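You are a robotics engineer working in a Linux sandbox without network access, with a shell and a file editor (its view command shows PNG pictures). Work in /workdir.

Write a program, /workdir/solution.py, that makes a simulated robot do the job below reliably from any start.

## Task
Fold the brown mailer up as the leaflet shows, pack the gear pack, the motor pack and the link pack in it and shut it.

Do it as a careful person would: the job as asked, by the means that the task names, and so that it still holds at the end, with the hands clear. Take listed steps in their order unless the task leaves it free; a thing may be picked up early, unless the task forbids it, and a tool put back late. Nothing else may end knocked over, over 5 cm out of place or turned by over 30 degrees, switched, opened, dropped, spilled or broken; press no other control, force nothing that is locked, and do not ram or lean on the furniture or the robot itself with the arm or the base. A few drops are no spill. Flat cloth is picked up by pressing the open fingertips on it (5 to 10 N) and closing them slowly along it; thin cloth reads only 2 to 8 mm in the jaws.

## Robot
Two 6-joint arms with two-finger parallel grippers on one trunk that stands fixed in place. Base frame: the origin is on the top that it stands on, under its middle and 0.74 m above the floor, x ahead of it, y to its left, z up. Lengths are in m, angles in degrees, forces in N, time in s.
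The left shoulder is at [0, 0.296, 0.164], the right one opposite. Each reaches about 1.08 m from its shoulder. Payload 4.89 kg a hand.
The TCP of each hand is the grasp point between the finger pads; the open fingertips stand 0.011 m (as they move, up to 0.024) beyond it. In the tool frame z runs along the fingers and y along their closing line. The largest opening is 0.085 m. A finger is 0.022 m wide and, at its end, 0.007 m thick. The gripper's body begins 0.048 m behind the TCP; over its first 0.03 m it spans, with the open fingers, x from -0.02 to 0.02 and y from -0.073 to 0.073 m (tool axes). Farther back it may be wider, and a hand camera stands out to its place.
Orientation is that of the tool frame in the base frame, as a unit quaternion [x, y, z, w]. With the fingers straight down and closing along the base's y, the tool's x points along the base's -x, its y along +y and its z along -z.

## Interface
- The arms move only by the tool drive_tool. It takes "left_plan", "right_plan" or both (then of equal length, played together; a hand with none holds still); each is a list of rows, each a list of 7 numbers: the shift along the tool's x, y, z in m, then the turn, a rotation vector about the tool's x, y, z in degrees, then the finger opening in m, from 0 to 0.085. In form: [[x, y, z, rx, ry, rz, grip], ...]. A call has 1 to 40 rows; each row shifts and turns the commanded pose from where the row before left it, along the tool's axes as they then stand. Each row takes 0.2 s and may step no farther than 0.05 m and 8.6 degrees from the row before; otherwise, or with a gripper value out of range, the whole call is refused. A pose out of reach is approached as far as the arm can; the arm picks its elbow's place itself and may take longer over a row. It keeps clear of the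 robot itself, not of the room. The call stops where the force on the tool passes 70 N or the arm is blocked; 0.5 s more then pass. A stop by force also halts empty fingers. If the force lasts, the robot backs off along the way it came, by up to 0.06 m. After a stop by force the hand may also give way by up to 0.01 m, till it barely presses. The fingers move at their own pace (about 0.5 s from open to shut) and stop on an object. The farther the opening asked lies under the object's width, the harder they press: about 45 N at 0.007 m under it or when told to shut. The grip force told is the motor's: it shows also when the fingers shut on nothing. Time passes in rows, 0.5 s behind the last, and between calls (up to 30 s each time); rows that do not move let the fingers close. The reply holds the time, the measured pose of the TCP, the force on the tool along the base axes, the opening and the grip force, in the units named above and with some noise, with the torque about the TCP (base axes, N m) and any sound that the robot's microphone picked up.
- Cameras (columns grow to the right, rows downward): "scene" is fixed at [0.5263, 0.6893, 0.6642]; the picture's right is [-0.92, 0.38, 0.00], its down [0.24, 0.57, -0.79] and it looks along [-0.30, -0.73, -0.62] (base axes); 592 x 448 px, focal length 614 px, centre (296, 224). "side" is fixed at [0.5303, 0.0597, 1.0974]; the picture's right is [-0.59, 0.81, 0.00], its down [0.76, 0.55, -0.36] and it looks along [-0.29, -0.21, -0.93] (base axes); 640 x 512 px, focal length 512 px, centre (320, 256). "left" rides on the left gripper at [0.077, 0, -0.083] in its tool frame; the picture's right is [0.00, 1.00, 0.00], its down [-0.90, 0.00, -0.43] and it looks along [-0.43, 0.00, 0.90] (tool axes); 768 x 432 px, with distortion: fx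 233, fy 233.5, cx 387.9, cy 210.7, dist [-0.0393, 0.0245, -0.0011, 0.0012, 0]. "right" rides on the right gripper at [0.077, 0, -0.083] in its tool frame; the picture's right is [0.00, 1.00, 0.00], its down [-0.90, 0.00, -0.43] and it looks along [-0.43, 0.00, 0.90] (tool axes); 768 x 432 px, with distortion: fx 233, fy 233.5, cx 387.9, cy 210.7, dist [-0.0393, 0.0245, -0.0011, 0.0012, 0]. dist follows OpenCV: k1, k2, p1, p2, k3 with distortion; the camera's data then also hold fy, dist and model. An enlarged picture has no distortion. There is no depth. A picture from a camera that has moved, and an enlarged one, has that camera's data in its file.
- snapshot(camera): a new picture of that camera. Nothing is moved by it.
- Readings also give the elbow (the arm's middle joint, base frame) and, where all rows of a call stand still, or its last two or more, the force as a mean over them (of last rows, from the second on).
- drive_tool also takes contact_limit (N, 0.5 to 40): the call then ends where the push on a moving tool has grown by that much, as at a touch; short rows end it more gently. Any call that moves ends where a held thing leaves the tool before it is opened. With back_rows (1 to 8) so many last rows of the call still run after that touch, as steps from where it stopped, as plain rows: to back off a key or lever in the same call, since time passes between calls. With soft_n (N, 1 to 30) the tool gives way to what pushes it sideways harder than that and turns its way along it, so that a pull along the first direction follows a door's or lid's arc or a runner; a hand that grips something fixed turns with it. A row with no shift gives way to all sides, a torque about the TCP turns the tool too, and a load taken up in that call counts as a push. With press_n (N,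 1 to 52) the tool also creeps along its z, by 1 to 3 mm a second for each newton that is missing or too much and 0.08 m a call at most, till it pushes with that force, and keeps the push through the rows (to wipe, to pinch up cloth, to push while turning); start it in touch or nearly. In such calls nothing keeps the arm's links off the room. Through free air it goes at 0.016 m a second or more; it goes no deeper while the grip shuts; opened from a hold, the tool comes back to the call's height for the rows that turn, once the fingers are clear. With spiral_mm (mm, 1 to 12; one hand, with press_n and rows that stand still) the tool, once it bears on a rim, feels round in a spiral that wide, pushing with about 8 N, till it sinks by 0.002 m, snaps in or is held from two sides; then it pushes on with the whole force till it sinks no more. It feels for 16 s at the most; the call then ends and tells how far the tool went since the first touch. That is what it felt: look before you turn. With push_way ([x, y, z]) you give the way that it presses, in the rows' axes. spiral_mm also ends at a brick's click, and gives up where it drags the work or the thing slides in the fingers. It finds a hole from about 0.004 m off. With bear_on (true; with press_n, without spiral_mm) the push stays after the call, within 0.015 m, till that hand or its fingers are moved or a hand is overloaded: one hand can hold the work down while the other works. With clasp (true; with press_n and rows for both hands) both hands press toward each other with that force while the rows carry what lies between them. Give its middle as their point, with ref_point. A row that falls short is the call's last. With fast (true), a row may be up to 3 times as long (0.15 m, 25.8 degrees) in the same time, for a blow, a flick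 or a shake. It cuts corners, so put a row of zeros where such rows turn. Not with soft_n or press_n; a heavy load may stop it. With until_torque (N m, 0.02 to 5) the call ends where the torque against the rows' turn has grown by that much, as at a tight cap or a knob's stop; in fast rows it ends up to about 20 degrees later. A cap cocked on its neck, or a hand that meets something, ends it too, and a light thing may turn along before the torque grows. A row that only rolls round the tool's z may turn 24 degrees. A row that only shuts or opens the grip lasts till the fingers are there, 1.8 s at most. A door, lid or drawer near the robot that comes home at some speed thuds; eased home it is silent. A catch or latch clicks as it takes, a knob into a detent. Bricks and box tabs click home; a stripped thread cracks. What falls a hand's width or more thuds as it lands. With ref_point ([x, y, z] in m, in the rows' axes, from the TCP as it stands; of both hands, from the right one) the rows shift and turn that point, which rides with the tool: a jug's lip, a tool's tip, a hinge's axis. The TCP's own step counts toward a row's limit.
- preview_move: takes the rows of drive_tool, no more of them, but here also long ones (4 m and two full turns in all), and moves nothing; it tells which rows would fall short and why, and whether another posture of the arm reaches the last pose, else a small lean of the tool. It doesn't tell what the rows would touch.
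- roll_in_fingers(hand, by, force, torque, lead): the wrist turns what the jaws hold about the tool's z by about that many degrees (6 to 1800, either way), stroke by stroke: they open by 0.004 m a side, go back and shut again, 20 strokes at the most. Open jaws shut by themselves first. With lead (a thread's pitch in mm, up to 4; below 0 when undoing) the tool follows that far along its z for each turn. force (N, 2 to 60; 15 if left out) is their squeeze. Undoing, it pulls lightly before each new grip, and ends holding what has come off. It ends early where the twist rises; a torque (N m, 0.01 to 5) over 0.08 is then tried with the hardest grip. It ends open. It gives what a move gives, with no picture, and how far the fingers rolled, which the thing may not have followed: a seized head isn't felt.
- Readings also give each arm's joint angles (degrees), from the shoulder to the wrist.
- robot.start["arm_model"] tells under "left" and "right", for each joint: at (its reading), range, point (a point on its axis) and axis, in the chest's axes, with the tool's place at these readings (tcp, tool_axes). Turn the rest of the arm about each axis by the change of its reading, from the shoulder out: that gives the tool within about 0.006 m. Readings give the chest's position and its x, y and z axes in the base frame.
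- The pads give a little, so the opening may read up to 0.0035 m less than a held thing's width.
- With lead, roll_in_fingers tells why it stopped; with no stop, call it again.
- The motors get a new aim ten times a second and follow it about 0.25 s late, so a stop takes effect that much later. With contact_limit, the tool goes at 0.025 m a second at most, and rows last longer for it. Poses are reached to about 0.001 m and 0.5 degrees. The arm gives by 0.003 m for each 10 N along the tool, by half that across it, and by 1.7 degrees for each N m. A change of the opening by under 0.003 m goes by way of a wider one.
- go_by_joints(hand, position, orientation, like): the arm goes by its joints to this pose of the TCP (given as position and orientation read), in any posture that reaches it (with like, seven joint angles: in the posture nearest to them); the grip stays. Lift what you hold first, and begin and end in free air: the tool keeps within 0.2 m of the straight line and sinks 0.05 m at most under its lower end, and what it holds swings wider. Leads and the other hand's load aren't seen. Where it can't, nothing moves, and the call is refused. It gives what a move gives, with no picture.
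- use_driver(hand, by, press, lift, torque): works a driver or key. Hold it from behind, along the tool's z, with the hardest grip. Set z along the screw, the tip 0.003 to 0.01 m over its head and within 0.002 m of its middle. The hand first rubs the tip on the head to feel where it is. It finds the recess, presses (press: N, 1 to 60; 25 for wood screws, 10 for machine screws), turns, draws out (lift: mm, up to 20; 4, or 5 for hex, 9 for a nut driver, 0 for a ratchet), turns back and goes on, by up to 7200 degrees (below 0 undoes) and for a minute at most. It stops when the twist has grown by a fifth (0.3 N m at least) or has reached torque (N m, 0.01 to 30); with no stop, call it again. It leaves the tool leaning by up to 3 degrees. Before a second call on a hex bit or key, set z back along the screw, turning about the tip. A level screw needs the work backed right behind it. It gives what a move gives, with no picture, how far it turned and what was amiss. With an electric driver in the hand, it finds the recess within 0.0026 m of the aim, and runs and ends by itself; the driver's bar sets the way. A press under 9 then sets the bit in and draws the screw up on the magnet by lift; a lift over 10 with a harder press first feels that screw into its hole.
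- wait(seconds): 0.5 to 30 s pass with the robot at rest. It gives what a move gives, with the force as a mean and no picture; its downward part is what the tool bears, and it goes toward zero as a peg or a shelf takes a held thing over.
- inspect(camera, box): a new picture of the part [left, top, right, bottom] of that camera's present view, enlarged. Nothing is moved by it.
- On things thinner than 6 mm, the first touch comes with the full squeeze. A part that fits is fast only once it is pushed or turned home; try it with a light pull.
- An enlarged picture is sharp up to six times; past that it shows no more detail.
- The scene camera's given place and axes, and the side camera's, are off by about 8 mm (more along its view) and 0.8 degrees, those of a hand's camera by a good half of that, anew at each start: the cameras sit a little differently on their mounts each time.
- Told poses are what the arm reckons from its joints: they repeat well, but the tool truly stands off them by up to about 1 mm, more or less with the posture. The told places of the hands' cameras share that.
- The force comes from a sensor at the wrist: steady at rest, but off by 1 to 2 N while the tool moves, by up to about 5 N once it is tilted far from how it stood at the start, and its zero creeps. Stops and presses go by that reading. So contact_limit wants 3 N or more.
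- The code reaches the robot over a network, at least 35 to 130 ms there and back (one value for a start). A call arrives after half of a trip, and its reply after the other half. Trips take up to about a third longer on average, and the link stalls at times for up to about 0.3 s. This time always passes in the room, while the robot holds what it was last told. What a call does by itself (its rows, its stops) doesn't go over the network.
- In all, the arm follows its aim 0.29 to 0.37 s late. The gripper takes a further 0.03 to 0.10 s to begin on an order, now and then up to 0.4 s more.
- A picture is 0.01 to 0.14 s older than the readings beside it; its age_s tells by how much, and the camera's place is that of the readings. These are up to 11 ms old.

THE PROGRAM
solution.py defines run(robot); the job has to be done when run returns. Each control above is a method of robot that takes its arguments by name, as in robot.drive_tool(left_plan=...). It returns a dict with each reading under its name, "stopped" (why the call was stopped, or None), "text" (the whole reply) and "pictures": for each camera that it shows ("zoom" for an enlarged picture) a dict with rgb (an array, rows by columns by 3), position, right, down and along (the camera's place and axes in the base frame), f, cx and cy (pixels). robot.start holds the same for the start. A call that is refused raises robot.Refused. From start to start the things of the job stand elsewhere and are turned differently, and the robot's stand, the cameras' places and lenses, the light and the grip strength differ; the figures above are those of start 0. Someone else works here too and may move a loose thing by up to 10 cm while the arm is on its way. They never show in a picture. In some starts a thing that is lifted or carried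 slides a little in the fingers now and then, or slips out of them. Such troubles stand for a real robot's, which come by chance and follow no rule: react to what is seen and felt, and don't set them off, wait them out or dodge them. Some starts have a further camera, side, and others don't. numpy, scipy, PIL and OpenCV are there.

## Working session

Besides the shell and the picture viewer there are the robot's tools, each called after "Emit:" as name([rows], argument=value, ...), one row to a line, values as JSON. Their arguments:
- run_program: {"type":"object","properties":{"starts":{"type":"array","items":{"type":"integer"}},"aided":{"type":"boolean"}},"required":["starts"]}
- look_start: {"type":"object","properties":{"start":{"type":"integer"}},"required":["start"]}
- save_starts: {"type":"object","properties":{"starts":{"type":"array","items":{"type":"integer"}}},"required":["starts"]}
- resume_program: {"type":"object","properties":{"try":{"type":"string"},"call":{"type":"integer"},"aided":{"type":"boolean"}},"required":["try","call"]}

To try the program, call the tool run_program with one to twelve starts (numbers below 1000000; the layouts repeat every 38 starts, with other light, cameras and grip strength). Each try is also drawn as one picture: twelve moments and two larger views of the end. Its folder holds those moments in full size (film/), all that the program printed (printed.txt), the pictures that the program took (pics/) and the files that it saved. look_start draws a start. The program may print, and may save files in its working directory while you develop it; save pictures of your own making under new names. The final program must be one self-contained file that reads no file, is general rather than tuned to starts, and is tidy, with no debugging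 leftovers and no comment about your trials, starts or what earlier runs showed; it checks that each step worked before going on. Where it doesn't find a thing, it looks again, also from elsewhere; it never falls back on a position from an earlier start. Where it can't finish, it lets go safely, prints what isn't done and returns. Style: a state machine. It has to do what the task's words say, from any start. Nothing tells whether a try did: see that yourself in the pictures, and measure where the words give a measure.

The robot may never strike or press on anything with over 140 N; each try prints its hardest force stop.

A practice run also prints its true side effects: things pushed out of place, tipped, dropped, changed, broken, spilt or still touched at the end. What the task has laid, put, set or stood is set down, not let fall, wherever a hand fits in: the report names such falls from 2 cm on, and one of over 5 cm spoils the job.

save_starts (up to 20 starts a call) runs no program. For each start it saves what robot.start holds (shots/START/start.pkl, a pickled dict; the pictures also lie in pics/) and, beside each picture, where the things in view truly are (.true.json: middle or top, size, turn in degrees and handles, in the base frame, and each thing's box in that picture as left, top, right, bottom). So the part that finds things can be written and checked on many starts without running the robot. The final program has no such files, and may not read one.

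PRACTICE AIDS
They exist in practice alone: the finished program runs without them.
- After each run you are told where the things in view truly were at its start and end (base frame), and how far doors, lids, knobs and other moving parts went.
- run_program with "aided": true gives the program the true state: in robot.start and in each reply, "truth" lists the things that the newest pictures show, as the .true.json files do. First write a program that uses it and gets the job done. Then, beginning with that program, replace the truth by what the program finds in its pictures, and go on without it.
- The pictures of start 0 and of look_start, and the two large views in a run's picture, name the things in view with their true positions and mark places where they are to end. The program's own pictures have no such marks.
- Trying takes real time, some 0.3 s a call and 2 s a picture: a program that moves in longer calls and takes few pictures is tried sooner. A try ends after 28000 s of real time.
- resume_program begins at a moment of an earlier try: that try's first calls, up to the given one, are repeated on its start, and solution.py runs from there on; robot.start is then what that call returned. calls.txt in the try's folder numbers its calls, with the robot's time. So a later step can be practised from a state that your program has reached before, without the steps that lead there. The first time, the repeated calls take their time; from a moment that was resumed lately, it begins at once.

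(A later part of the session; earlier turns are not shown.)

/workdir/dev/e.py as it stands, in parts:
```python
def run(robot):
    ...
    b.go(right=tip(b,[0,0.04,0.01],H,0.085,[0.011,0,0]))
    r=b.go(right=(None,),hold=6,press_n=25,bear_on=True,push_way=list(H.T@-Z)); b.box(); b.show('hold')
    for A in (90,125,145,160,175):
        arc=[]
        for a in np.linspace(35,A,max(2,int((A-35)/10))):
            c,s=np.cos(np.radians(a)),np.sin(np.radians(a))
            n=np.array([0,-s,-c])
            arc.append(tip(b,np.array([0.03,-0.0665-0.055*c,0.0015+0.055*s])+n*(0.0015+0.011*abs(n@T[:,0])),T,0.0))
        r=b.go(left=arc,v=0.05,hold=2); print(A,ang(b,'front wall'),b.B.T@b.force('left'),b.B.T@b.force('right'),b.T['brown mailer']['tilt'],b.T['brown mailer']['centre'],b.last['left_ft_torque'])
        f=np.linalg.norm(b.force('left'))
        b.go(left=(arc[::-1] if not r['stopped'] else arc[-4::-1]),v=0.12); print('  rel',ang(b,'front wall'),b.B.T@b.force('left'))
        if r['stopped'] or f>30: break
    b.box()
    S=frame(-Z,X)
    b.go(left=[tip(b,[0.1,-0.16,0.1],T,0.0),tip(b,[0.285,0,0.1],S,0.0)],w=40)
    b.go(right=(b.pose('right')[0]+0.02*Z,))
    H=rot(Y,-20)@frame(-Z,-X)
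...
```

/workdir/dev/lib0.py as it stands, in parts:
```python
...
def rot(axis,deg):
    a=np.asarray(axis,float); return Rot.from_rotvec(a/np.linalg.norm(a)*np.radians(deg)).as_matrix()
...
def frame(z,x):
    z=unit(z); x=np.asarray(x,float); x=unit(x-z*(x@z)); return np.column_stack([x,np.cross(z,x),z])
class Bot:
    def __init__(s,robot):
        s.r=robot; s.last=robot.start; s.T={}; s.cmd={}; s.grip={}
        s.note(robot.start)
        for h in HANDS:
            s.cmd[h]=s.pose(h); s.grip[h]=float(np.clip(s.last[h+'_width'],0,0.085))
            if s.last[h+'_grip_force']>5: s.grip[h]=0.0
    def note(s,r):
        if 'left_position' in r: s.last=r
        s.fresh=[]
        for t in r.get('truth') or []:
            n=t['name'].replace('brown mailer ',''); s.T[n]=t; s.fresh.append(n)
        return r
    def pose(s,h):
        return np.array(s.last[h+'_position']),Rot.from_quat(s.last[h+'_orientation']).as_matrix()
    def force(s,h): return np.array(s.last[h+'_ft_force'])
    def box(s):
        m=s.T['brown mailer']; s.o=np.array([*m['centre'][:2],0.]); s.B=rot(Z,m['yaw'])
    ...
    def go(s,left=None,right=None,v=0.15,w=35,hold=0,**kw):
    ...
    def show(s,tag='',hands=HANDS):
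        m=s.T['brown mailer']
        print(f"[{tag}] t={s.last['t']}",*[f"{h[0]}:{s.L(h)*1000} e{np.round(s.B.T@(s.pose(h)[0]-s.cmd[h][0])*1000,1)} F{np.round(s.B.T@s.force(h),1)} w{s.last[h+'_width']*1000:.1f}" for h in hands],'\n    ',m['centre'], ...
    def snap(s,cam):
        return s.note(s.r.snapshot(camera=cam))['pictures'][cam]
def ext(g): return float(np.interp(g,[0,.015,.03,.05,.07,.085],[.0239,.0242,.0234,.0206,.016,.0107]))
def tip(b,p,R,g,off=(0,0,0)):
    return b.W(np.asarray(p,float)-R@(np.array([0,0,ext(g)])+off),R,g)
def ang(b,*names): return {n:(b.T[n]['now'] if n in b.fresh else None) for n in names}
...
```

View /tmp/r.png

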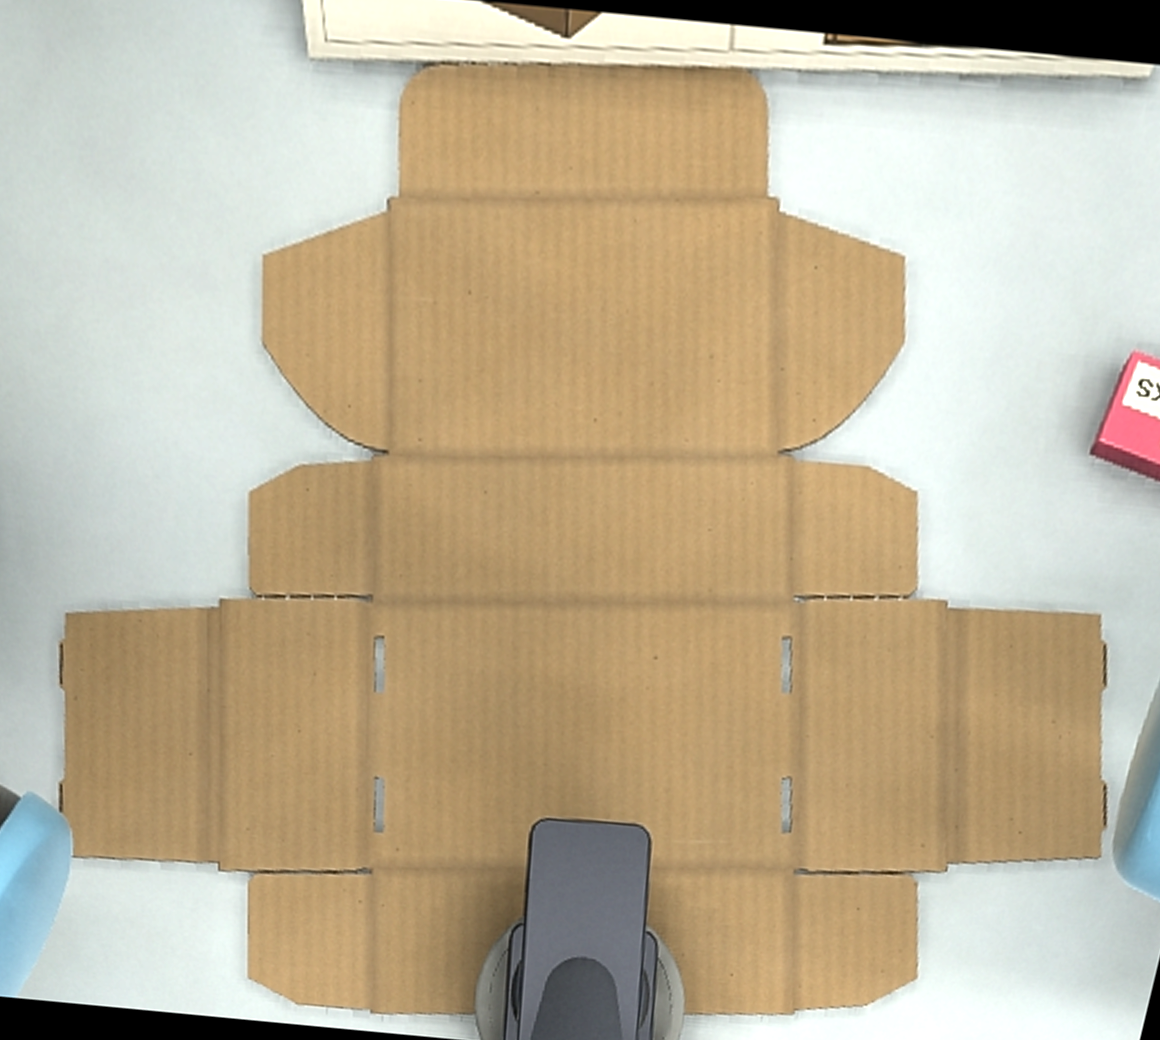

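```bash
cd /workdir; cat > dev/sim.py <<'E'
"""My own planning model: mailer + two floating 2F-85 hands, arms kinematic only."""
import json,glob,pickle,numpy as np,mujoco,cv2
from scipy.spatial.transform import Rotation as Rot
from scipy.spatial import ConvexHull
def rect(x0,x1,y0,y1): return [(x0,y0),(x1,y0),(x1,y1),(x0,y1)]
def panels():
    P=[('base',None,None,None,rect(-108.3,108.3,-66.5,66.5),0)]
    P.append(('front wall','base',(0,-66.5),(-1,0,0),rect(-105,105,-139.5,-66.5),210))
    P.append(('back wall','base',(0,66.5),(1,0,0),rect(-105,105,66.5,139.5),210))
    P.append(('lid','back wall',(0,139.5),(1,0,0),rect(-97,97,139.5,268.5),194))
    P.append(('tuck flap','lid',(0,268.5),(1,0,0),[(-92,268.5),(92,268.5),(92,318),(87,330),(75,335),(-75,335),(-87,330),(-92,318)],184))
    for n,s in(('left',-1),('right',1)):
        ax=(0,-s,0)
        for m,t in(('front',-1),('back',1)):
            P.append((f'{n} {m} ear',f'{m} wall',(s*105,t*103.8),ax,[(s*x,t*y) for x,y in[(105,69.5),(164.5,69.5),(167,72.5),(167,122),(142,135),(105,138)]],68))
        P.append((f'{n} outer wall','base',(s*108.3,0),ax,rect(s*108.3,s*181.3,-67.5,67.5),133))
        P.append((f'{n} wall top',f'{n} outer wall',(s*181.3,0),ax,rect(s*181.3,s*188,-63.5,63.5),127))
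        P.append((f'{n} inner wall',f'{n} wall top',(s*188,0),ax,[(s*188,-63.5),(s*259,-60.5),(s*259,60.5),(s*188,63.5)],127))
        P.append((f'{n} lid wing','lid',(s*97,202),ax,[(s*x,y) for x,y in[(97,141.5),(110,144),(123,150),(140,166),(160.5,196),(160.5,239.5),(97,262)]],120))
    return P
PAN=panels()
KPM=0.25/210
def build(th,hp,mu=0.5,edge=0.47):
    ass='';kids={}
    for p in PAN: kids.setdefault(p[1],[]).append(p)
    def body(p,par):
        nonlocal ass
        n,_,piv,ax,poly,L=p; piv=np.array(piv or (0,0))/1000
        v=[(x/1000-piv[0],y/1000-piv[1],z) for x,y in poly for z in(-.0015,.0015)]
        a=np.array(v); lo,hi=a.min(0),a.max(0)
        if len(poly)==4 and 'inner' not in n:
            g=f'<geom name="{n}" class="c" type="box" pos="{f3((lo+hi)/2)}" size="{f3((hi-lo)/2)}"/>'
        else:
            ass+=f'<mesh name="{n}" vertex="{f3(a.ravel())}"/>'; g=f'<geom name="{n}" class="c" type="mesh" mesh="{n}"/>'
        if par is None:
            m=th['brown mailer']; h=f'<body name="{n}" pos="{m["centre"][0]} {m["centre"][1]} 0.0015" euler="0 0 {m["yaw"]}"><freejoint name="base"/>'
        else:
            h=f'<body name="{n}" pos="{f3(piv-par)} 0"><joint name="{n}" axis="{f3(ax)}" stiffness="{KPM*L}" damping="{KPM*L*0.02}" armature="2e-5" frictionloss="{KPM*L*0.02}"/>'
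        return h+g+''.join(body(k,piv) for k in kids.get(n,[]))+'</body>'
    card=body(PAN[0],None)
    hands='';eq='';act=''
    for i,h in enumerate(('left','right')):
        p,R=hp[h]; q=Rot.from_matrix(R).as_quat(scalar_first=True); z0=-0.1387
        ct=f'contype="{2<<i}" conaffinity="{1+(4>>i)}"'
        f=''
        for s,k in((1,'a'),(-1,'b')):
            f+=f'''<body name="{h}{k}link" pos="0 {s*.0132} {z0+.0609}" euler="0 0 {0 if s>0 else 180}" gravcomp="1"><joint name="{h}{k}1" axis="1 0 0" damping="0.15" armature="0.003"/>
<geom name="{h} link{k}" class="h" {ct} type="box" pos="0 .0185 .022" euler="-40.06 0 0" size=".0195 .006 .034"/>
<body pos="0 .037 .044" gravcomp="1"><joint name="{h}{k}2" axis="1 0 0" damping="0.05" armature="0.003"/>
<geom name="{h} pad{k}" class="h" {ct} type="box" pos="0 -.0039 .0258" size=".011 .0036 .01875" friction="0.8" priority="1"/>
<geom name="{h} foll{k}" class="h" {ct} type="mesh" mesh="foll"/></body></body>'''
            eq+=f'<joint joint1="{h}{k}2" joint2="{h}{k}1" polycoef="0 -1 0 0 0" solref="0.004 1" solimp="0.99 0.999 0.001"/>'
        eq+=f'<joint joint1="{h}b1" joint2="{h}a1" solref="0.004 1" solimp="0.99 0.999 0.001"/>'
        act+=f'<position name="{h}" joint="{h}a1" kp="80" kv="1" forcerange="-5 5"/>'
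        hands+=f'''<body name="{h}" pos="{f3(p)}" quat="{f3(q)}" gravcomp="1"><freejoint name="{h}"/><inertial pos="0 0 0" mass="6" diaginertia=".05 .05 .05"/>
<geom name="{h} palm" class="h" {ct} type="box" pos="0 0 {z0+.055}" size=".03 .04 .02"/>
<geom name="{h} body" class="h" {ct} type="cylinder" pos="0 0 {z0-.015}" size=".04 .06"/>
<geom name="{h} cam" class="h" {ct} type="box" pos="0.083 0 -0.096" euler="0 -25.5 0" size=".016 .016 .014"/>
<geom name="{h} camarm" class="h" {ct} type="capsule" fromto="0.04 0 -0.125 0.08 0 -0.105" size=".008"/>{f}</body>'''
    packs=''
    for n,c in(('gear pack','.1 .2 .8'),('motor pack','.8 .1 .1'),('link pack','.9 .4 .5')):
        t=th[n]; packs+=f'<body name="{n}" pos="{f3(t["centre"])}" euler="0 0 {t["yaw"]}"><freejoint name="{n}"/><geom name="{n}" type="box" size="{f3(np.array(t["size"])/2)}" mass="0.05" rgba="{c} 1" friction="0.5"/></body>'
    return f'''<mujoco><option timestep="0.001" integrator="implicitfast" cone="elliptic" impratio="5"/>
<default><geom solref="0.004 1" solimp="0.95 0.99 0.001"/><default class="c"><geom density="170" friction="{mu}" rgba=".75 .55 .3 1"/></default><default class="h"><geom density="2000" friction="0.6" rgba=".3 .3 .33 1"/></default></default>
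<asset>{ass}<mesh name="foll" vertex="{f3(np.array([(x*w,y,z) for x in(-1,1) for y,z,w in[(-.005,-.004,.0135),(-.005,.007,.0135),(-.001,.026,.008),(.003,.012,.011),(.023,-.003,.0135),(.023,-.012,.0135),(.012,-.014,.0135)]]).ravel())}"/></asset>
<worldbody><geom name="table" type="box" pos="{edge-.5} 0 -0.02" size=".5 .7 .02" friction="0.4" rgba=".7 .75 .8 1"/>{card}{hands}{packs}</worldbody><equality>{eq}</equality><actuator>{act}</actuator></mujoco>'''
def f3(v): return ' '.join(f'{x:.6g}' for x in v)
def g2q(w): return np.radians(40.06)-np.arcsin((0.037-(0.0854-w)/2)/0.0575)
def q2g(q): return 0.0854-2*(0.037-0.0575*np.sin(np.radians(40.06)-q))
class Arm:
    def __init__(s,m):
        k=[0,1,3,4,5,6]; c=np.array([0,0,.164])
        s.at=np.array(m['at'])[k]; s.rng=np.array(m['range'])[k]; s.P=np.array(m['point'])[k]+c; s.A=np.array(m['axis'])[k]; s.A/=np.linalg.norm(s.A,axis=1)[:,None]
        s.tcp=np.array(m['tcp'])+c; s.R=Rot.from_matrix(np.array(m['tool_axes']).T).as_matrix(); s.q=s.at.copy()
    def fk(s,q):
        R=np.eye(3);t=np.zeros(3);P=[];A=[]
        Q=Rot.from_rotvec(s.A*np.radians(q-s.at)[:,None]).as_matrix()
        for i in range(6):
            P.append(R@s.P[i]+t);A.append(R@s.A[i]); t=t+R@(s.P[i]-Q[i]@s.P[i]); R=R@Q[i]
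        return R@s.tcp+t,R@s.R,np.array(P),np.array(A)
    def ik(s,p,R,q=None,n=12):
        q=(s.q if q is None else q).copy()
        for _ in range(n):
            t,Q,P,A=s.fk(q); e=np.r_[p-t,Rot.from_matrix(R@Q.T).as_rotvec()]
            if np.abs(e).max()<1e-4: break
            J=np.vstack([np.cross(A,t-P).T,A.T]); d=np.degrees(J.T@np.linalg.solve(J@J.T+1e-5*np.eye(6),e)); q+=d*min(1,20/np.abs(d).max())
        return q,np.abs(e).max()
    def caps(s,q):
        t,R,P,A=s.fk(q); u=P[1]-P[0]; u/=np.linalg.norm(u); off=np.linalg.norm(P[1]-P[0]); w=P[4]-P[3]; w/=np.linalg.norm(w); v=P[5]-P[4]; v=v-R[:,2]*(v@R[:,2]); c5=P[4]+v; v/=np.linalg.norm(v)
        e=P[2]+u*(off-(P[2]-P[0])@u)
        return {'base':(P[0]*[1,1,0],P[0],.07),'sh':(P[0],P[1]+u*.015,.06),'upper':(P[1],e,.05),'elb':(e+u*.015,P[2],.06),'fore':(P[2],P[3],.042),'w1':(P[3]-w*.025,P[4],.042),'w2':(P[4]-v*.025,c5,.042),'w3':(c5-R[:,2]*.025,t-R[:,2]*.11,.042),'cam':(t+R@[.08,0,-.096],t+R@[.04,0,-.12],.02),'fing':(t+R@[0,-.04,-.06],t+R@[0,.04,-.06],.02)}
def segd(a,b,c,d):
    u=b-a;v=d-c;w=a-c;A=u@u;B=u@v;C=v@v;D=u@w;E=v@w;den=A*C-B*B
    s=np.clip((B*E-C*D)/den,0,1) if den>1e-12 else 0.
    t=np.clip((B*s+E)/C,0,1); s=np.clip((B*t-D)/A,0,1); return np.linalg.norm(w+s*u-t*v)
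MAST={'pole':(np.array([0,0,0.]),np.array([0,0,.8]),.025),'clamp':(np.array([-.05,0,.085]),np.array([.05,0,.085]),.03),'foot':(np.array([0,0,0.]),np.array([0,0,.02]),.05)}
def clearance(caps):
    out=[]
    if len(caps)==2:
        for a,A in caps['left'].items():
            for b,B in caps['right'].items():
                if a in('base','sh') and b in('base','sh'): continue
                out.append((segd(A[0],A[1],B[0],B[1])-A[2]-B[2],f'L{a}-R{b}'))
    for h,C in caps.items():
        for a in('fore','w1','w2','w3','cam','fing'):
            A=C[a]
            for b,B in MAST.items(): out.append((segd(A[0],A[1],B[0],B[1])-A[2]-B[2],f'{h} {a}-{b}'))
            if a in('w1','w2','fore'): out.append((min(A[0][2],A[1][2])-A[2],f'{h} {a}-table'))
            if a!='fore':
                for b in('base','sh','upper')+(('fore',) if a in('cam','fing','w3') else ()):
                    B=C[b]; out.append((segd(A[0],A[1],B[0],B[1])-A[2]-B[2],f'{h} {a}-{b}'))
    return min(out)
def things(s):
    th={}
    for f in glob.glob(f'/workdir/shots/{s}/pics/*.true.json'):
        for t in json.load(open(f))['things']: th[t['name']]=t
    return th
class Refused(Exception): pass
class Sim:
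    Refused=Refused
    def __init__(s,start=6,mu=0.5,edge=0.47,place=None):
        st=pickle.load(open(f'/workdir/shots/{start}/start.pkl','rb')); th=things(start)
        if place: th['brown mailer'].update(centre=[*place[:2],.002],yaw=place[2])
        s.H=('left','right'); s.th=th
        s.cmd={h:(np.array(st[h+'_position']),Rot.from_quat(st[h+'_orientation']).as_matrix()) for h in s.H}
        s.m=mujoco.MjModel.from_xml_string(build(th,s.cmd,mu,edge)); s.d=mujoco.MjData(s.m); mujoco.mj_forward(s.m,s.d)
        s.arm={h:Arm(st['arm_model'][h]) for h in s.H}
        s.names=[p[0] for p in PAN[1:]]; s.qa=np.array([s.m.joint(n).qposadr[0] for n in s.names]); s.hi=np.zeros(len(s.qa)); s.lo=s.hi.copy()
        s.bid={h:s.m.body(h).id for h in s.H}; s.va={h:s.m.joint(h).dofadr[0] for h in s.H}
        for h in s.H: s.m.dof_damping[s.va[h]:s.va[h]+6]=[300]*3+[2.5]*3
        s.g={h:.085 for h in s.H}; s.gq={h:.085 for h in s.H}; s.F={h:np.zeros(3) for h in s.H}; s.M={h:np.zeros(3) for h in s.H}; s.bear={h:False for h in s.H}
        s.lock={}; s.frames=[]; s.warn={}; s.touch={}; s.peak={h:0 for h in s.H}; s.film_dt=None; s.next_film=0; s.view=(35,30); s.qr={h:[s.arm[h].q.copy(),s.arm[h].q.copy()] for h in s.H}
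        s.start=s.reply()
    def save(s,f): pickle.dump((s.d.qpos,s.d.qvel,s.d.ctrl,s.d.time,s.m.qpos_spring,s.m.jnt_stiffness,s.hi,s.lo,s.cmd,s.g,s.gq,s.bear,s.lock,{h:a.q for h,a in s.arm.items()}),open(f,'wb'))
    def load(s,f):
        s.d.qpos[:],s.d.qvel[:],s.d.ctrl[:],s.d.time,s.m.qpos_spring[:],s.m.jnt_stiffness[:],s.hi,s.lo,s.cmd,s.g,s.gq,s.bear,s.lock,q=pickle.load(open(f,'rb'))
        for h in q: s.arm[h].q=q[h]; s.qr[h]=[q[h].copy(),q[h].copy()]
        mujoco.mj_forward(s.m,s.d); s.tick(); s.start=s.reply()
    def pose(s,h): return s.d.xpos[s.bid[h]].copy(),s.d.xmat[s.bid[h]].reshape(3,3).copy()
    def tick(s):
        for i,h in enumerate(s.H):
            p,R=s.pose(h); P,Q=s.cmd[h]; e=P-p; z=R[:,2]
            F=6667*e-3333*z*(z@e); E=Q@R.T; M=33.7*0.5*np.array([E[2,1]-E[1,2],E[0,2]-E[2,0],E[1,0]-E[0,1]])
            s.d.xfrc_applied[s.bid[h],:3]=F; s.d.xfrc_applied[s.bid[h],3:]=M; s.F[h]=-(F-300*s.d.qvel[s.va[h]:s.va[h]+3]); s.M[h]=-M
            s.gq[h]+=min(max((s.g[h] if s.g[h]>0 else -.007)-s.gq[h],-.00085),.00085); s.d.ctrl[i]=g2q(s.gq[h])
        mujoco.mj_step(s.m,s.d,5)
        q=s.d.qpos[s.qa]; y=np.radians(9.5); s.hi=np.maximum(s.hi,q-y); s.lo=np.minimum(s.lo,q+y); s.m.qpos_spring[s.qa]=0.56*(s.hi+s.lo)
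        for n in('left','right'):
            k=s.names.index(n+' outer wall')
            if n not in s.lock and q[k+1]+q[k+2]>2.9:
                b=s.d.body(n+' inner wall'); B=s.d.body('base'); t=B.xmat.reshape(3,3).T@(b.xpos+b.xmat.reshape(3,3)@[.071*(1 if n=='right' else -1),0,0]-B.xpos)
                if abs(t[0])>.1005 and t[2]<.004: s.lock[n]=1; s.sound='click'
            if n in s.lock:
                for j in range(k,k+3): s.m.qpos_spring[s.qa[j]]=np.pi/2; s.m.jnt_stiffness[s.m.joint(s.names[j]).id]=3
    def watch(s):
        f=np.zeros(6)
        for i in range(s.d.ncon):
            c=s.d.contact[i]; a,b=s.m.geom(c.geom1).name,s.m.geom(c.geom2).name
            if s.m.geom_contype[c.geom1]>1 or s.m.geom_contype[c.geom2]>1:
                mujoco.mj_contactForce(s.m,s.d,i,f); k=(a+'|'+b) if s.m.geom_contype[c.geom1]>1 else (b+'|'+a); s.touch[k]=max(s.touch.get(k,0),round(float(f[0]),1))
        for h in s.H: s.peak[h]=max(s.peak[h],round(float(np.linalg.norm(s.F[h])),1))
        if s.film_dt and s.d.time>=s.next_film: s.next_film=s.d.time+s.film_dt; s.shot(f'{s.d.time:.1f}')
    def arms(s,hs):
        for h in hs:
            a=s.arm[h]; q,e=a.ik(*s.cmd[h])
            if np.abs(q-a.q).max()>30: s.warn[h+' jump']=round(np.abs(q-a.q).max())
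            a.q=q; s.qr[h]=[np.minimum(q,s.qr[h][0]),np.maximum(q,s.qr[h][1])]
            if e>1e-3: s.warn[h+' reach']=round(e,3)
            for j in range(6):
                if not a.rng[j,0]<q[j]<a.rng[j,1]: s.warn[f'{h} q{j}']=round(q[j])
        d,n=clearance({h:s.arm[h].caps(s.arm[h].q) for h in s.H})
        if d<0.025: s.warn[n]=min(s.warn.get(n,99),round(d*1000))
    def report(s):
        print('      peak',s.peak,'touch',{k:v for k,v in s.touch.items() if v>0.3},'\n      WARN' if s.warn else '',s.warn or ''); s.touch={}; s.warn={}; s.peak={h:0 for h in s.H}
    def drive_tool(s,left_plan=None,right_plan=None,contact_limit=None,press_n=None,push_way=None,bear_on=False,fast=False):
        pl={h:np.array(p,float) for h,p in(('left',left_plan),('right',right_plan)) if p is not None}; n=len(next(iter(pl.values()))); s.sound=None; stop=None
        for h,p in pl.items():
            k=3 if fast else 1
            if len(p)!=n or n>40 or np.linalg.norm(p[:,:3],axis=1).max()>.05*k or np.linalg.norm(p[:,3:6],axis=1).max()>8.6*k or p[:,6].min()<0 or p[:,6].max()>.085: raise Refused('rows')
        for h in s.H:
            if h in pl: s.bear[h]=False
            if not s.bear[h] and np.linalg.norm(s.pose(h)[0]-s.cmd[h][0])>.002: s.cmd[h]=s.pose(h)
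        F0={h:s.F[h].copy() for h in pl}
        for i in range(n):
            c0=dict(s.cmd); T=0.2; off={h:np.zeros(3) for h in pl}
            if contact_limit: T=max(T,max(np.linalg.norm(p[i,:3]) for p in pl.values())/.025)
            for h in pl:
                if not np.abs(pl[h][i,:6]).max()>1e-9: T=max(T,abs(pl[h][i,6]-s.g[h])/.17)
                s.g[h]=pl[h][i,6]
            N=int(round(T/.005)); dR={h:Rot.from_rotvec(np.outer(np.arange(1,N+1)/N,pl[h][i,3:6]),degrees=True).as_matrix() for h in pl}
            for j in range(N):
                for h in pl:
                    p,R=c0[h]
                    if press_n:
                        w=R@np.array(push_way if push_way is not None else [0,0,1.]); w/=np.linalg.norm(w); off[h]+=w*.005*np.clip(.001*(press_n+s.F[h]@w),-.02,.02)
                    s.cmd[h]=(p+R@pl[h][i,:3]*(j+1)/N+off[h],R@dR[h][j])
                s.tick()
                if j%10==0: s.watch()
                if contact_limit and any(np.linalg.norm(s.F[h]-F0[h])>contact_limit and np.abs(pl[h][i,:6]).max()>0 for h in pl) and (i or j>12): stop=f'stopped in row {i+1}: the force on the tool changed by as much as was asked'
                if any(np.linalg.norm(s.F[h])>70 for h in pl) and j>12: stop=f'stopped in row {i+1}: force'
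                if stop: break
            s.arms(pl)
            if stop:
                for h in pl: s.cmd[h]=s.pose(h)
                break
        if bear_on:
            for h in pl: s.bear[h]=True
        for j in range(100):
            s.tick()
            if j%10==0: s.watch()
        return s.reply(stop)
    def wait(s,seconds):
        for j in range(int(min(seconds,1)/.005)): s.tick()
        return s.reply()
    def snapshot(s,camera): r=s.reply(); r['pictures']={camera:None}; return r
    def reply(s,stop=None):
        r={'stopped':stop,'t':round(s.d.time,1),'pictures':{},'text':'chest axes '+(getattr(s,'sound',None) or '')}
        for h in s.H:
            p,R=s.pose(h); w=q2g(s.d.joint(h+'a1').qpos[0])
            r.update({h+'_position':p,h+'_orientation':Rot.from_matrix(R).as_quat(),h+'_ft_force':s.F[h].copy(),h+'_ft_torque':s.M[h].copy(),h+'_width':w,h+'_grip_force':45. if w-s.g[h]>.002 or s.g[h]==0 else 0.})
        T=[]
        for n,b in(('brown mailer','base'),('gear pack',)*2,('motor pack',)*2,('link pack',)*2):
            B=s.d.body(b); R=B.xmat.reshape(3,3); T.append({'name':n,'centre':[round(float(x),4) for x in B.xpos],'size':s.th[n]['size'],'yaw':round(float(np.degrees(np.arctan2(R[1,0],R[0,0]))),1),'tilt':round(float(np.degrees(np.arccos(min(1,R[2,2])))))})
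        for n,a in zip(s.names,s.qa): T.append({'name':'brown mailer '+n,'now':round(float(np.degrees(s.d.qpos[a])),1),'pivot':list(s.d.body(n).xpos)})
        r['truth']=T; return r
    def faces(s):
        if not hasattr(s,'hull'):
            s.hull=[]
            for g in range(s.m.ngeom):
                t=s.m.geom_type[g]; z=s.m.geom_size[g]
                if t==6: v=np.array([[a,b,c] for a in(-1,1) for b in(-1,1) for c in(-1,1)])*z
                elif t==7: k=s.m.geom_dataid[g]; v=s.m.mesh_vert[s.m.mesh_vertadr[k]:][:s.m.mesh_vertnum[k]].astype(float)
                else: v=np.array([[z[0]*np.cos(a),z[0]*np.sin(a),c*z[1]] for a in np.arange(10)*np.pi/5 for c in(-1,1)])
                H=ConvexHull(v); s.hull.append((v,H.simplices,H.equations[:,:3]))
        for g,(v,f,n) in enumerate(s.hull):
            if g: R=s.d.geom_xmat[g].reshape(3,3); yield g,v@R.T+s.d.geom_xpos[g],f,n@R.T
    def render(s,az,el,W=400,Hh=320,scale=800,at=(0,.03,.07)):
        B=s.d.body('base'); R=B.xmat.reshape(3,3); yaw=np.arctan2(R[1,0],R[0,0]); Rb=Rot.from_euler('z',yaw).as_matrix()
        a,e=np.radians([az,el]); c=Rb@[np.sin(a)*np.cos(e),-np.cos(a)*np.cos(e),np.sin(e)]; r=Rb@[np.cos(a),np.sin(a),0]; u=np.cross(c,r); o=B.xpos*[1,1,0]+Rb@at
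        img=np.full((Hh,W,3),225,np.uint8); zb=np.full((Hh,W),-9.); ids=np.zeros((Hh,W),int); light=c*.5+np.array([0,0,.7])+r*.4; light/=np.linalg.norm(light)
        for g,v,f,n in s.faces():
            q=np.column_stack([(v-o)@r*scale+W/2,Hh/2-(v-o)@u*scale,(v-o)@c]); col=s.m.geom_rgba[g,2::-1]*255*(np.array([1.5,1.1,.9]) if s.m.geom_contype[g]==2 else 1)
            for t,nn in zip(f,n):
                if nn@c<=1e-3: continue
                p=q[t]; x0,y0=np.maximum(np.floor(p[:,:2].min(0)).astype(int),0); x1,y1=np.minimum(np.ceil(p[:,:2].max(0)).astype(int)+1,[W,Hh])
                if x1<=x0 or y1<=y0: continue
                try: Mi=np.linalg.inv(np.vstack([p[:,0],p[:,1],[1,1,1]]))
                except Exception: continue
                w=Mi[:,0,None,None]*np.arange(x0,x1)+Mi[:,1,None,None]*np.arange(y0,y1)[:,None]+Mi[:,2,None,None]; z=np.tensordot(p[:,2],w,1); k=(w.min(0)>=-1e-6)&(z>zb[y0:y1,x0:x1])
                zb[y0:y1,x0:x1][k]=z[k]; img[y0:y1,x0:x1][k]=np.clip(col*(.75+.5*(nn@light)),0,255); ids[y0:y1,x0:x1][k]=g
        img[:-1,:-1][(ids[1:,:-1]!=ids[:-1,:-1])|(ids[:-1,1:]!=ids[:-1,:-1])]=20
        return img
    def shot(s,tag='',view=None):
        im=s.render(*(view or s.view)); cv2.putText(im,tag,(3,14),0,.5,(0,0,200),1); s.frames.append(im)
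    def sheet(s,f='/tmp/s.png',cols=4,most=16):
        F=s.frames
        if not F: return
        if len(F)>most: F=[F[int(i)] for i in np.linspace(0,len(F)-1,most)]
        cols=min(cols,len(F)); F=F+[F[0]*0]*(-len(F)%cols); cv2.imwrite(f,np.vstack([np.hstack(F[i:i+cols]) for i in range(0,len(F),cols)]))
E
cat > /tmp/t.py <<'E'
import sys; sys.path.insert(0,'/workdir/dev')
from sim import *; from lib0 import *
s=Sim(6); b=Bot(s); b.box(); W=b.W
a=s.arm['right']; q=np.array([-28.5, -19.1, 159.0, 139.6, 90.0, -23.7]); print(a.fk(q)[0],clearance({'right':a.caps(q)}))
t0=time.time()
D=frame(-Z,Y);T=rot(X,60)@D;H=rot(X,-15)@D
b.go(left=tip(b,[0.03,-0.17,0.05],T,0.0),right=tip(b,[0,0.04,0.01],H,0.085,[0.011,0,0]))
b.go(right=(None,),hold=6,press_n=25,bear_on=True,push_way=list(H.T@-Z)); b.show('hold');s.report();s.shot()
b.go(left=[tip(b,[0.03,-0.16,-0.02],T,0.0,[0.011,0,0]),tip(b,[0.03,-0.125,-0.004],T,0.0,[0.011,0,0]),tip(b,[0.03,-0.125,0.022],T,0.0,[0.011,0,0])],v=0.04)
for A in (90,125,145,160,175):
    arc=[]
    for a in np.linspace(35,A,max(2,int((A-35)/10))):
        c,sn=np.cos(np.radians(a)),np.sin(np.radians(a)); n=np.array([0,-sn,-c])
        arc.append(tip(b,np.array([0.03,-0.0665-0.055*c,0.0015+0.055*sn])+n*(0.0015+0.011*abs(n@T[:,0])),T,0.0))
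    r=b.go(left=arc,v=0.05,hold=2); print(A,ang(b,'front wall','left front ear'),b.B.T@b.force('left'));s.shot(str(A));s.report()
    b.go(left=arc[::-1],v=.12); print('  rel',ang(b,'front wall'))
print(time.time()-t0,s.d.time); s.sheet(cols=3)
E
python3 /tmp/t.py
```

```text
[ 0.3103 -0.4034  0.0232] (np.float64(0.024904280758144617), 'right w2-upper')
[hold] t=5.6 l:[  30.    -190.698   61.95 ] e[-0.  0. -0.] F[-0.  0.  0.] w-7.0 r:[ 0.0004 32.6873 15.8542] e[0. 0. 0.] F[ 0.  -2.1 23.9] w85.9 
     [0.3399, -0.075, 0.0015] 85.0 0 {'front wall': 0.1, 'back wall': 0.1, 'lid': -0.1, 'tuck flap': 0.0, 'left front ear': 0.1, 'left back ear': 0.1, 'left outer wall': 0.0, 'left wall top': -0.0, 'left inner wall': -0.0, 'left lid wing': -0.0, 'right front ear': 0.1, 'right back ear': 0.1, 'right outer wall': 0.0, 'right wall top': -0.0, 'right inner wall': -0.0, 'right lid wing': -0.0}
      peak {'left': 10.5, 'right': 24.3} touch {'right pada|base': 6.0, 'right padb|base': 6.0}  
90 {'front wall': 88.6, 'left front ear': -0.0} [ 0.0583 -2.974  -0.0685]
      peak {'left': 22.9, 'right': 24.0} touch {'right pada|base': 6.0, 'right padb|base': 6.0, 'left padb|table': 67.9, 'left pada|front wall': 1.5, 'left padb|front wall': 1.5}  
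  rel {'front wall': 43.7}
125 {'front wall': 121.2, 'left front ear': 0.2} [ 0.0675 -4.7894  3.3224]
      peak {'left': 6.4, 'right': 23.5} touch {'right pada|base': 6.0, 'right padb|base': 5.9, 'left pada|front wall': 1.6, 'left padb|front wall': 1.6}  
  rel {'front wall': 62.2}
145 {'front wall': 139.2, 'left front ear': -10.6} [ 0.0574 -7.1298  8.9884]
      peak {'left': 11.6, 'right': 23.6} touch {'right pada|base': 5.9, 'right padb|base': 5.9, 'left pada|front wall': 3.1, 'left padb|front wall': 3.1}  
  rel {'front wall': 72.4}
160 {'front wall': 150.6, 'left front ear': -57.7} [ 0.0147 -5.557  11.5282]
      peak {'left': 21.1, 'right': 23.6} touch {'right pada|base': 5.9, 'right padb|base': 5.9, 'left pada|front wall': 5.2, 'left padb|front wall': 5.2}  
  rel {'front wall': 80.9}
175 {'front wall': 163.3, 'left front ear': -85.8} [-0.0412 -2.9907 13.4824]
      peak {'left': 17.9, 'right': 23.6} touch {'right pada|base': 5.9, 'right padb|base': 5.9, 'left pada|front wall': 3.8, 'left padb|front wall': 3.8}  
  rel {'front wall': 85.9}
8.39281153678894 44.699999999986524
```

View /tmp/s.png

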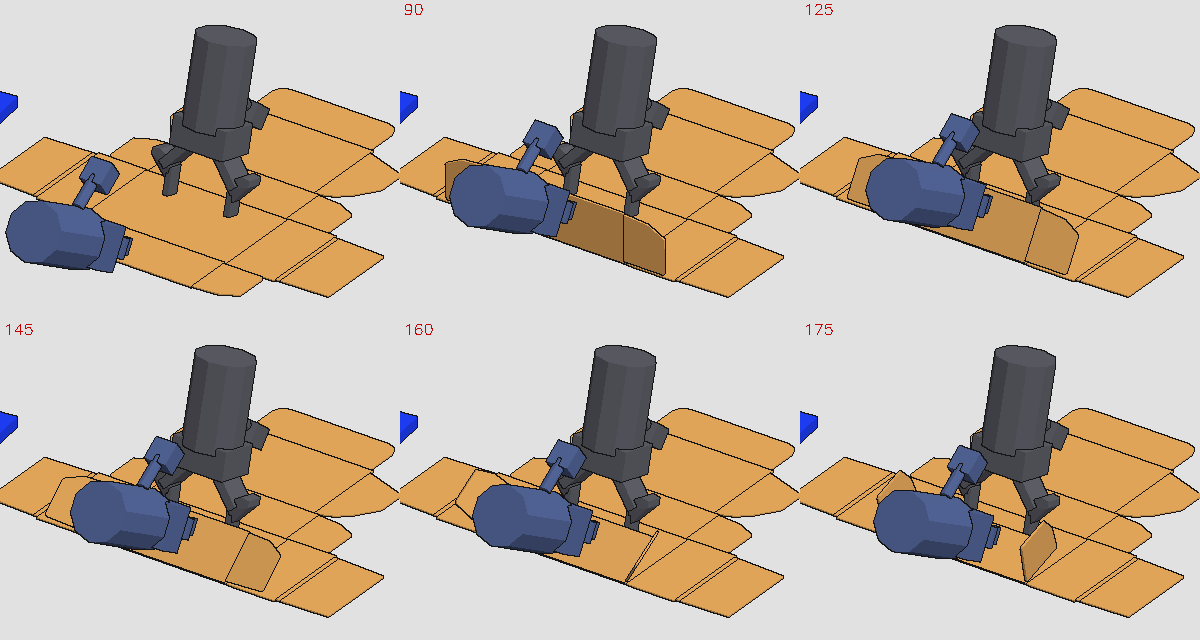

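```bash
cd /workdir; sed -i 's|<joint name="{h}{k}1" axis="1 0 0" damping="0.15" armature="0.003"/>|<joint name="{h}{k}1" axis="1 0 0" damping="0.15" armature="0.003" range="-1 45.7" solreflimit="0.002 1" solimplimit="0.99 0.999 0.001"/>|' dev/sim.py
cat > /tmp/r.py <<'E'
import sys; sys.path.insert(0,'dev')
import json,numpy as np,cv2,pickle
from sim import things
s=0.005
xs=np.arange(-.35,.65,s);ys=np.arange(-.7,.7,s)
YY,XX=np.meshgrid(ys,xs); T=[]
for k in range(38):
    c=pickle.load(open(f'shots/{k}/start.pkl','rb'))['pictures']['side']
    P=np.stack([XX,YY,0*XX],-1)-c['position']
    u=c['cx']+c['f']*(P@c['right'])/(P@c['along']);v=c['cy']+c['f']*(P@c['down'])/(P@c['along'])
    o=cv2.remap(c['rgb'][:,:,::-1],u.astype('f'),v.astype('f'),cv2.INTER_AREA)
    for x,col in((.35,(0,0,255)),(.45,(0,255,0))): o[int((x+.35)/s),::3]=col
    cv2.putText(o,str(k),(3,14),0,.5,(0,255,255)); T.append(o)
T+=[T[0]*0]*4
cv2.imwrite('/tmp/r.png',np.vstack([np.hstack(T[i:i+7]) for i in range(0,42,7)]))
E
python3 /tmp/r.py
```

```text
(no output)
```

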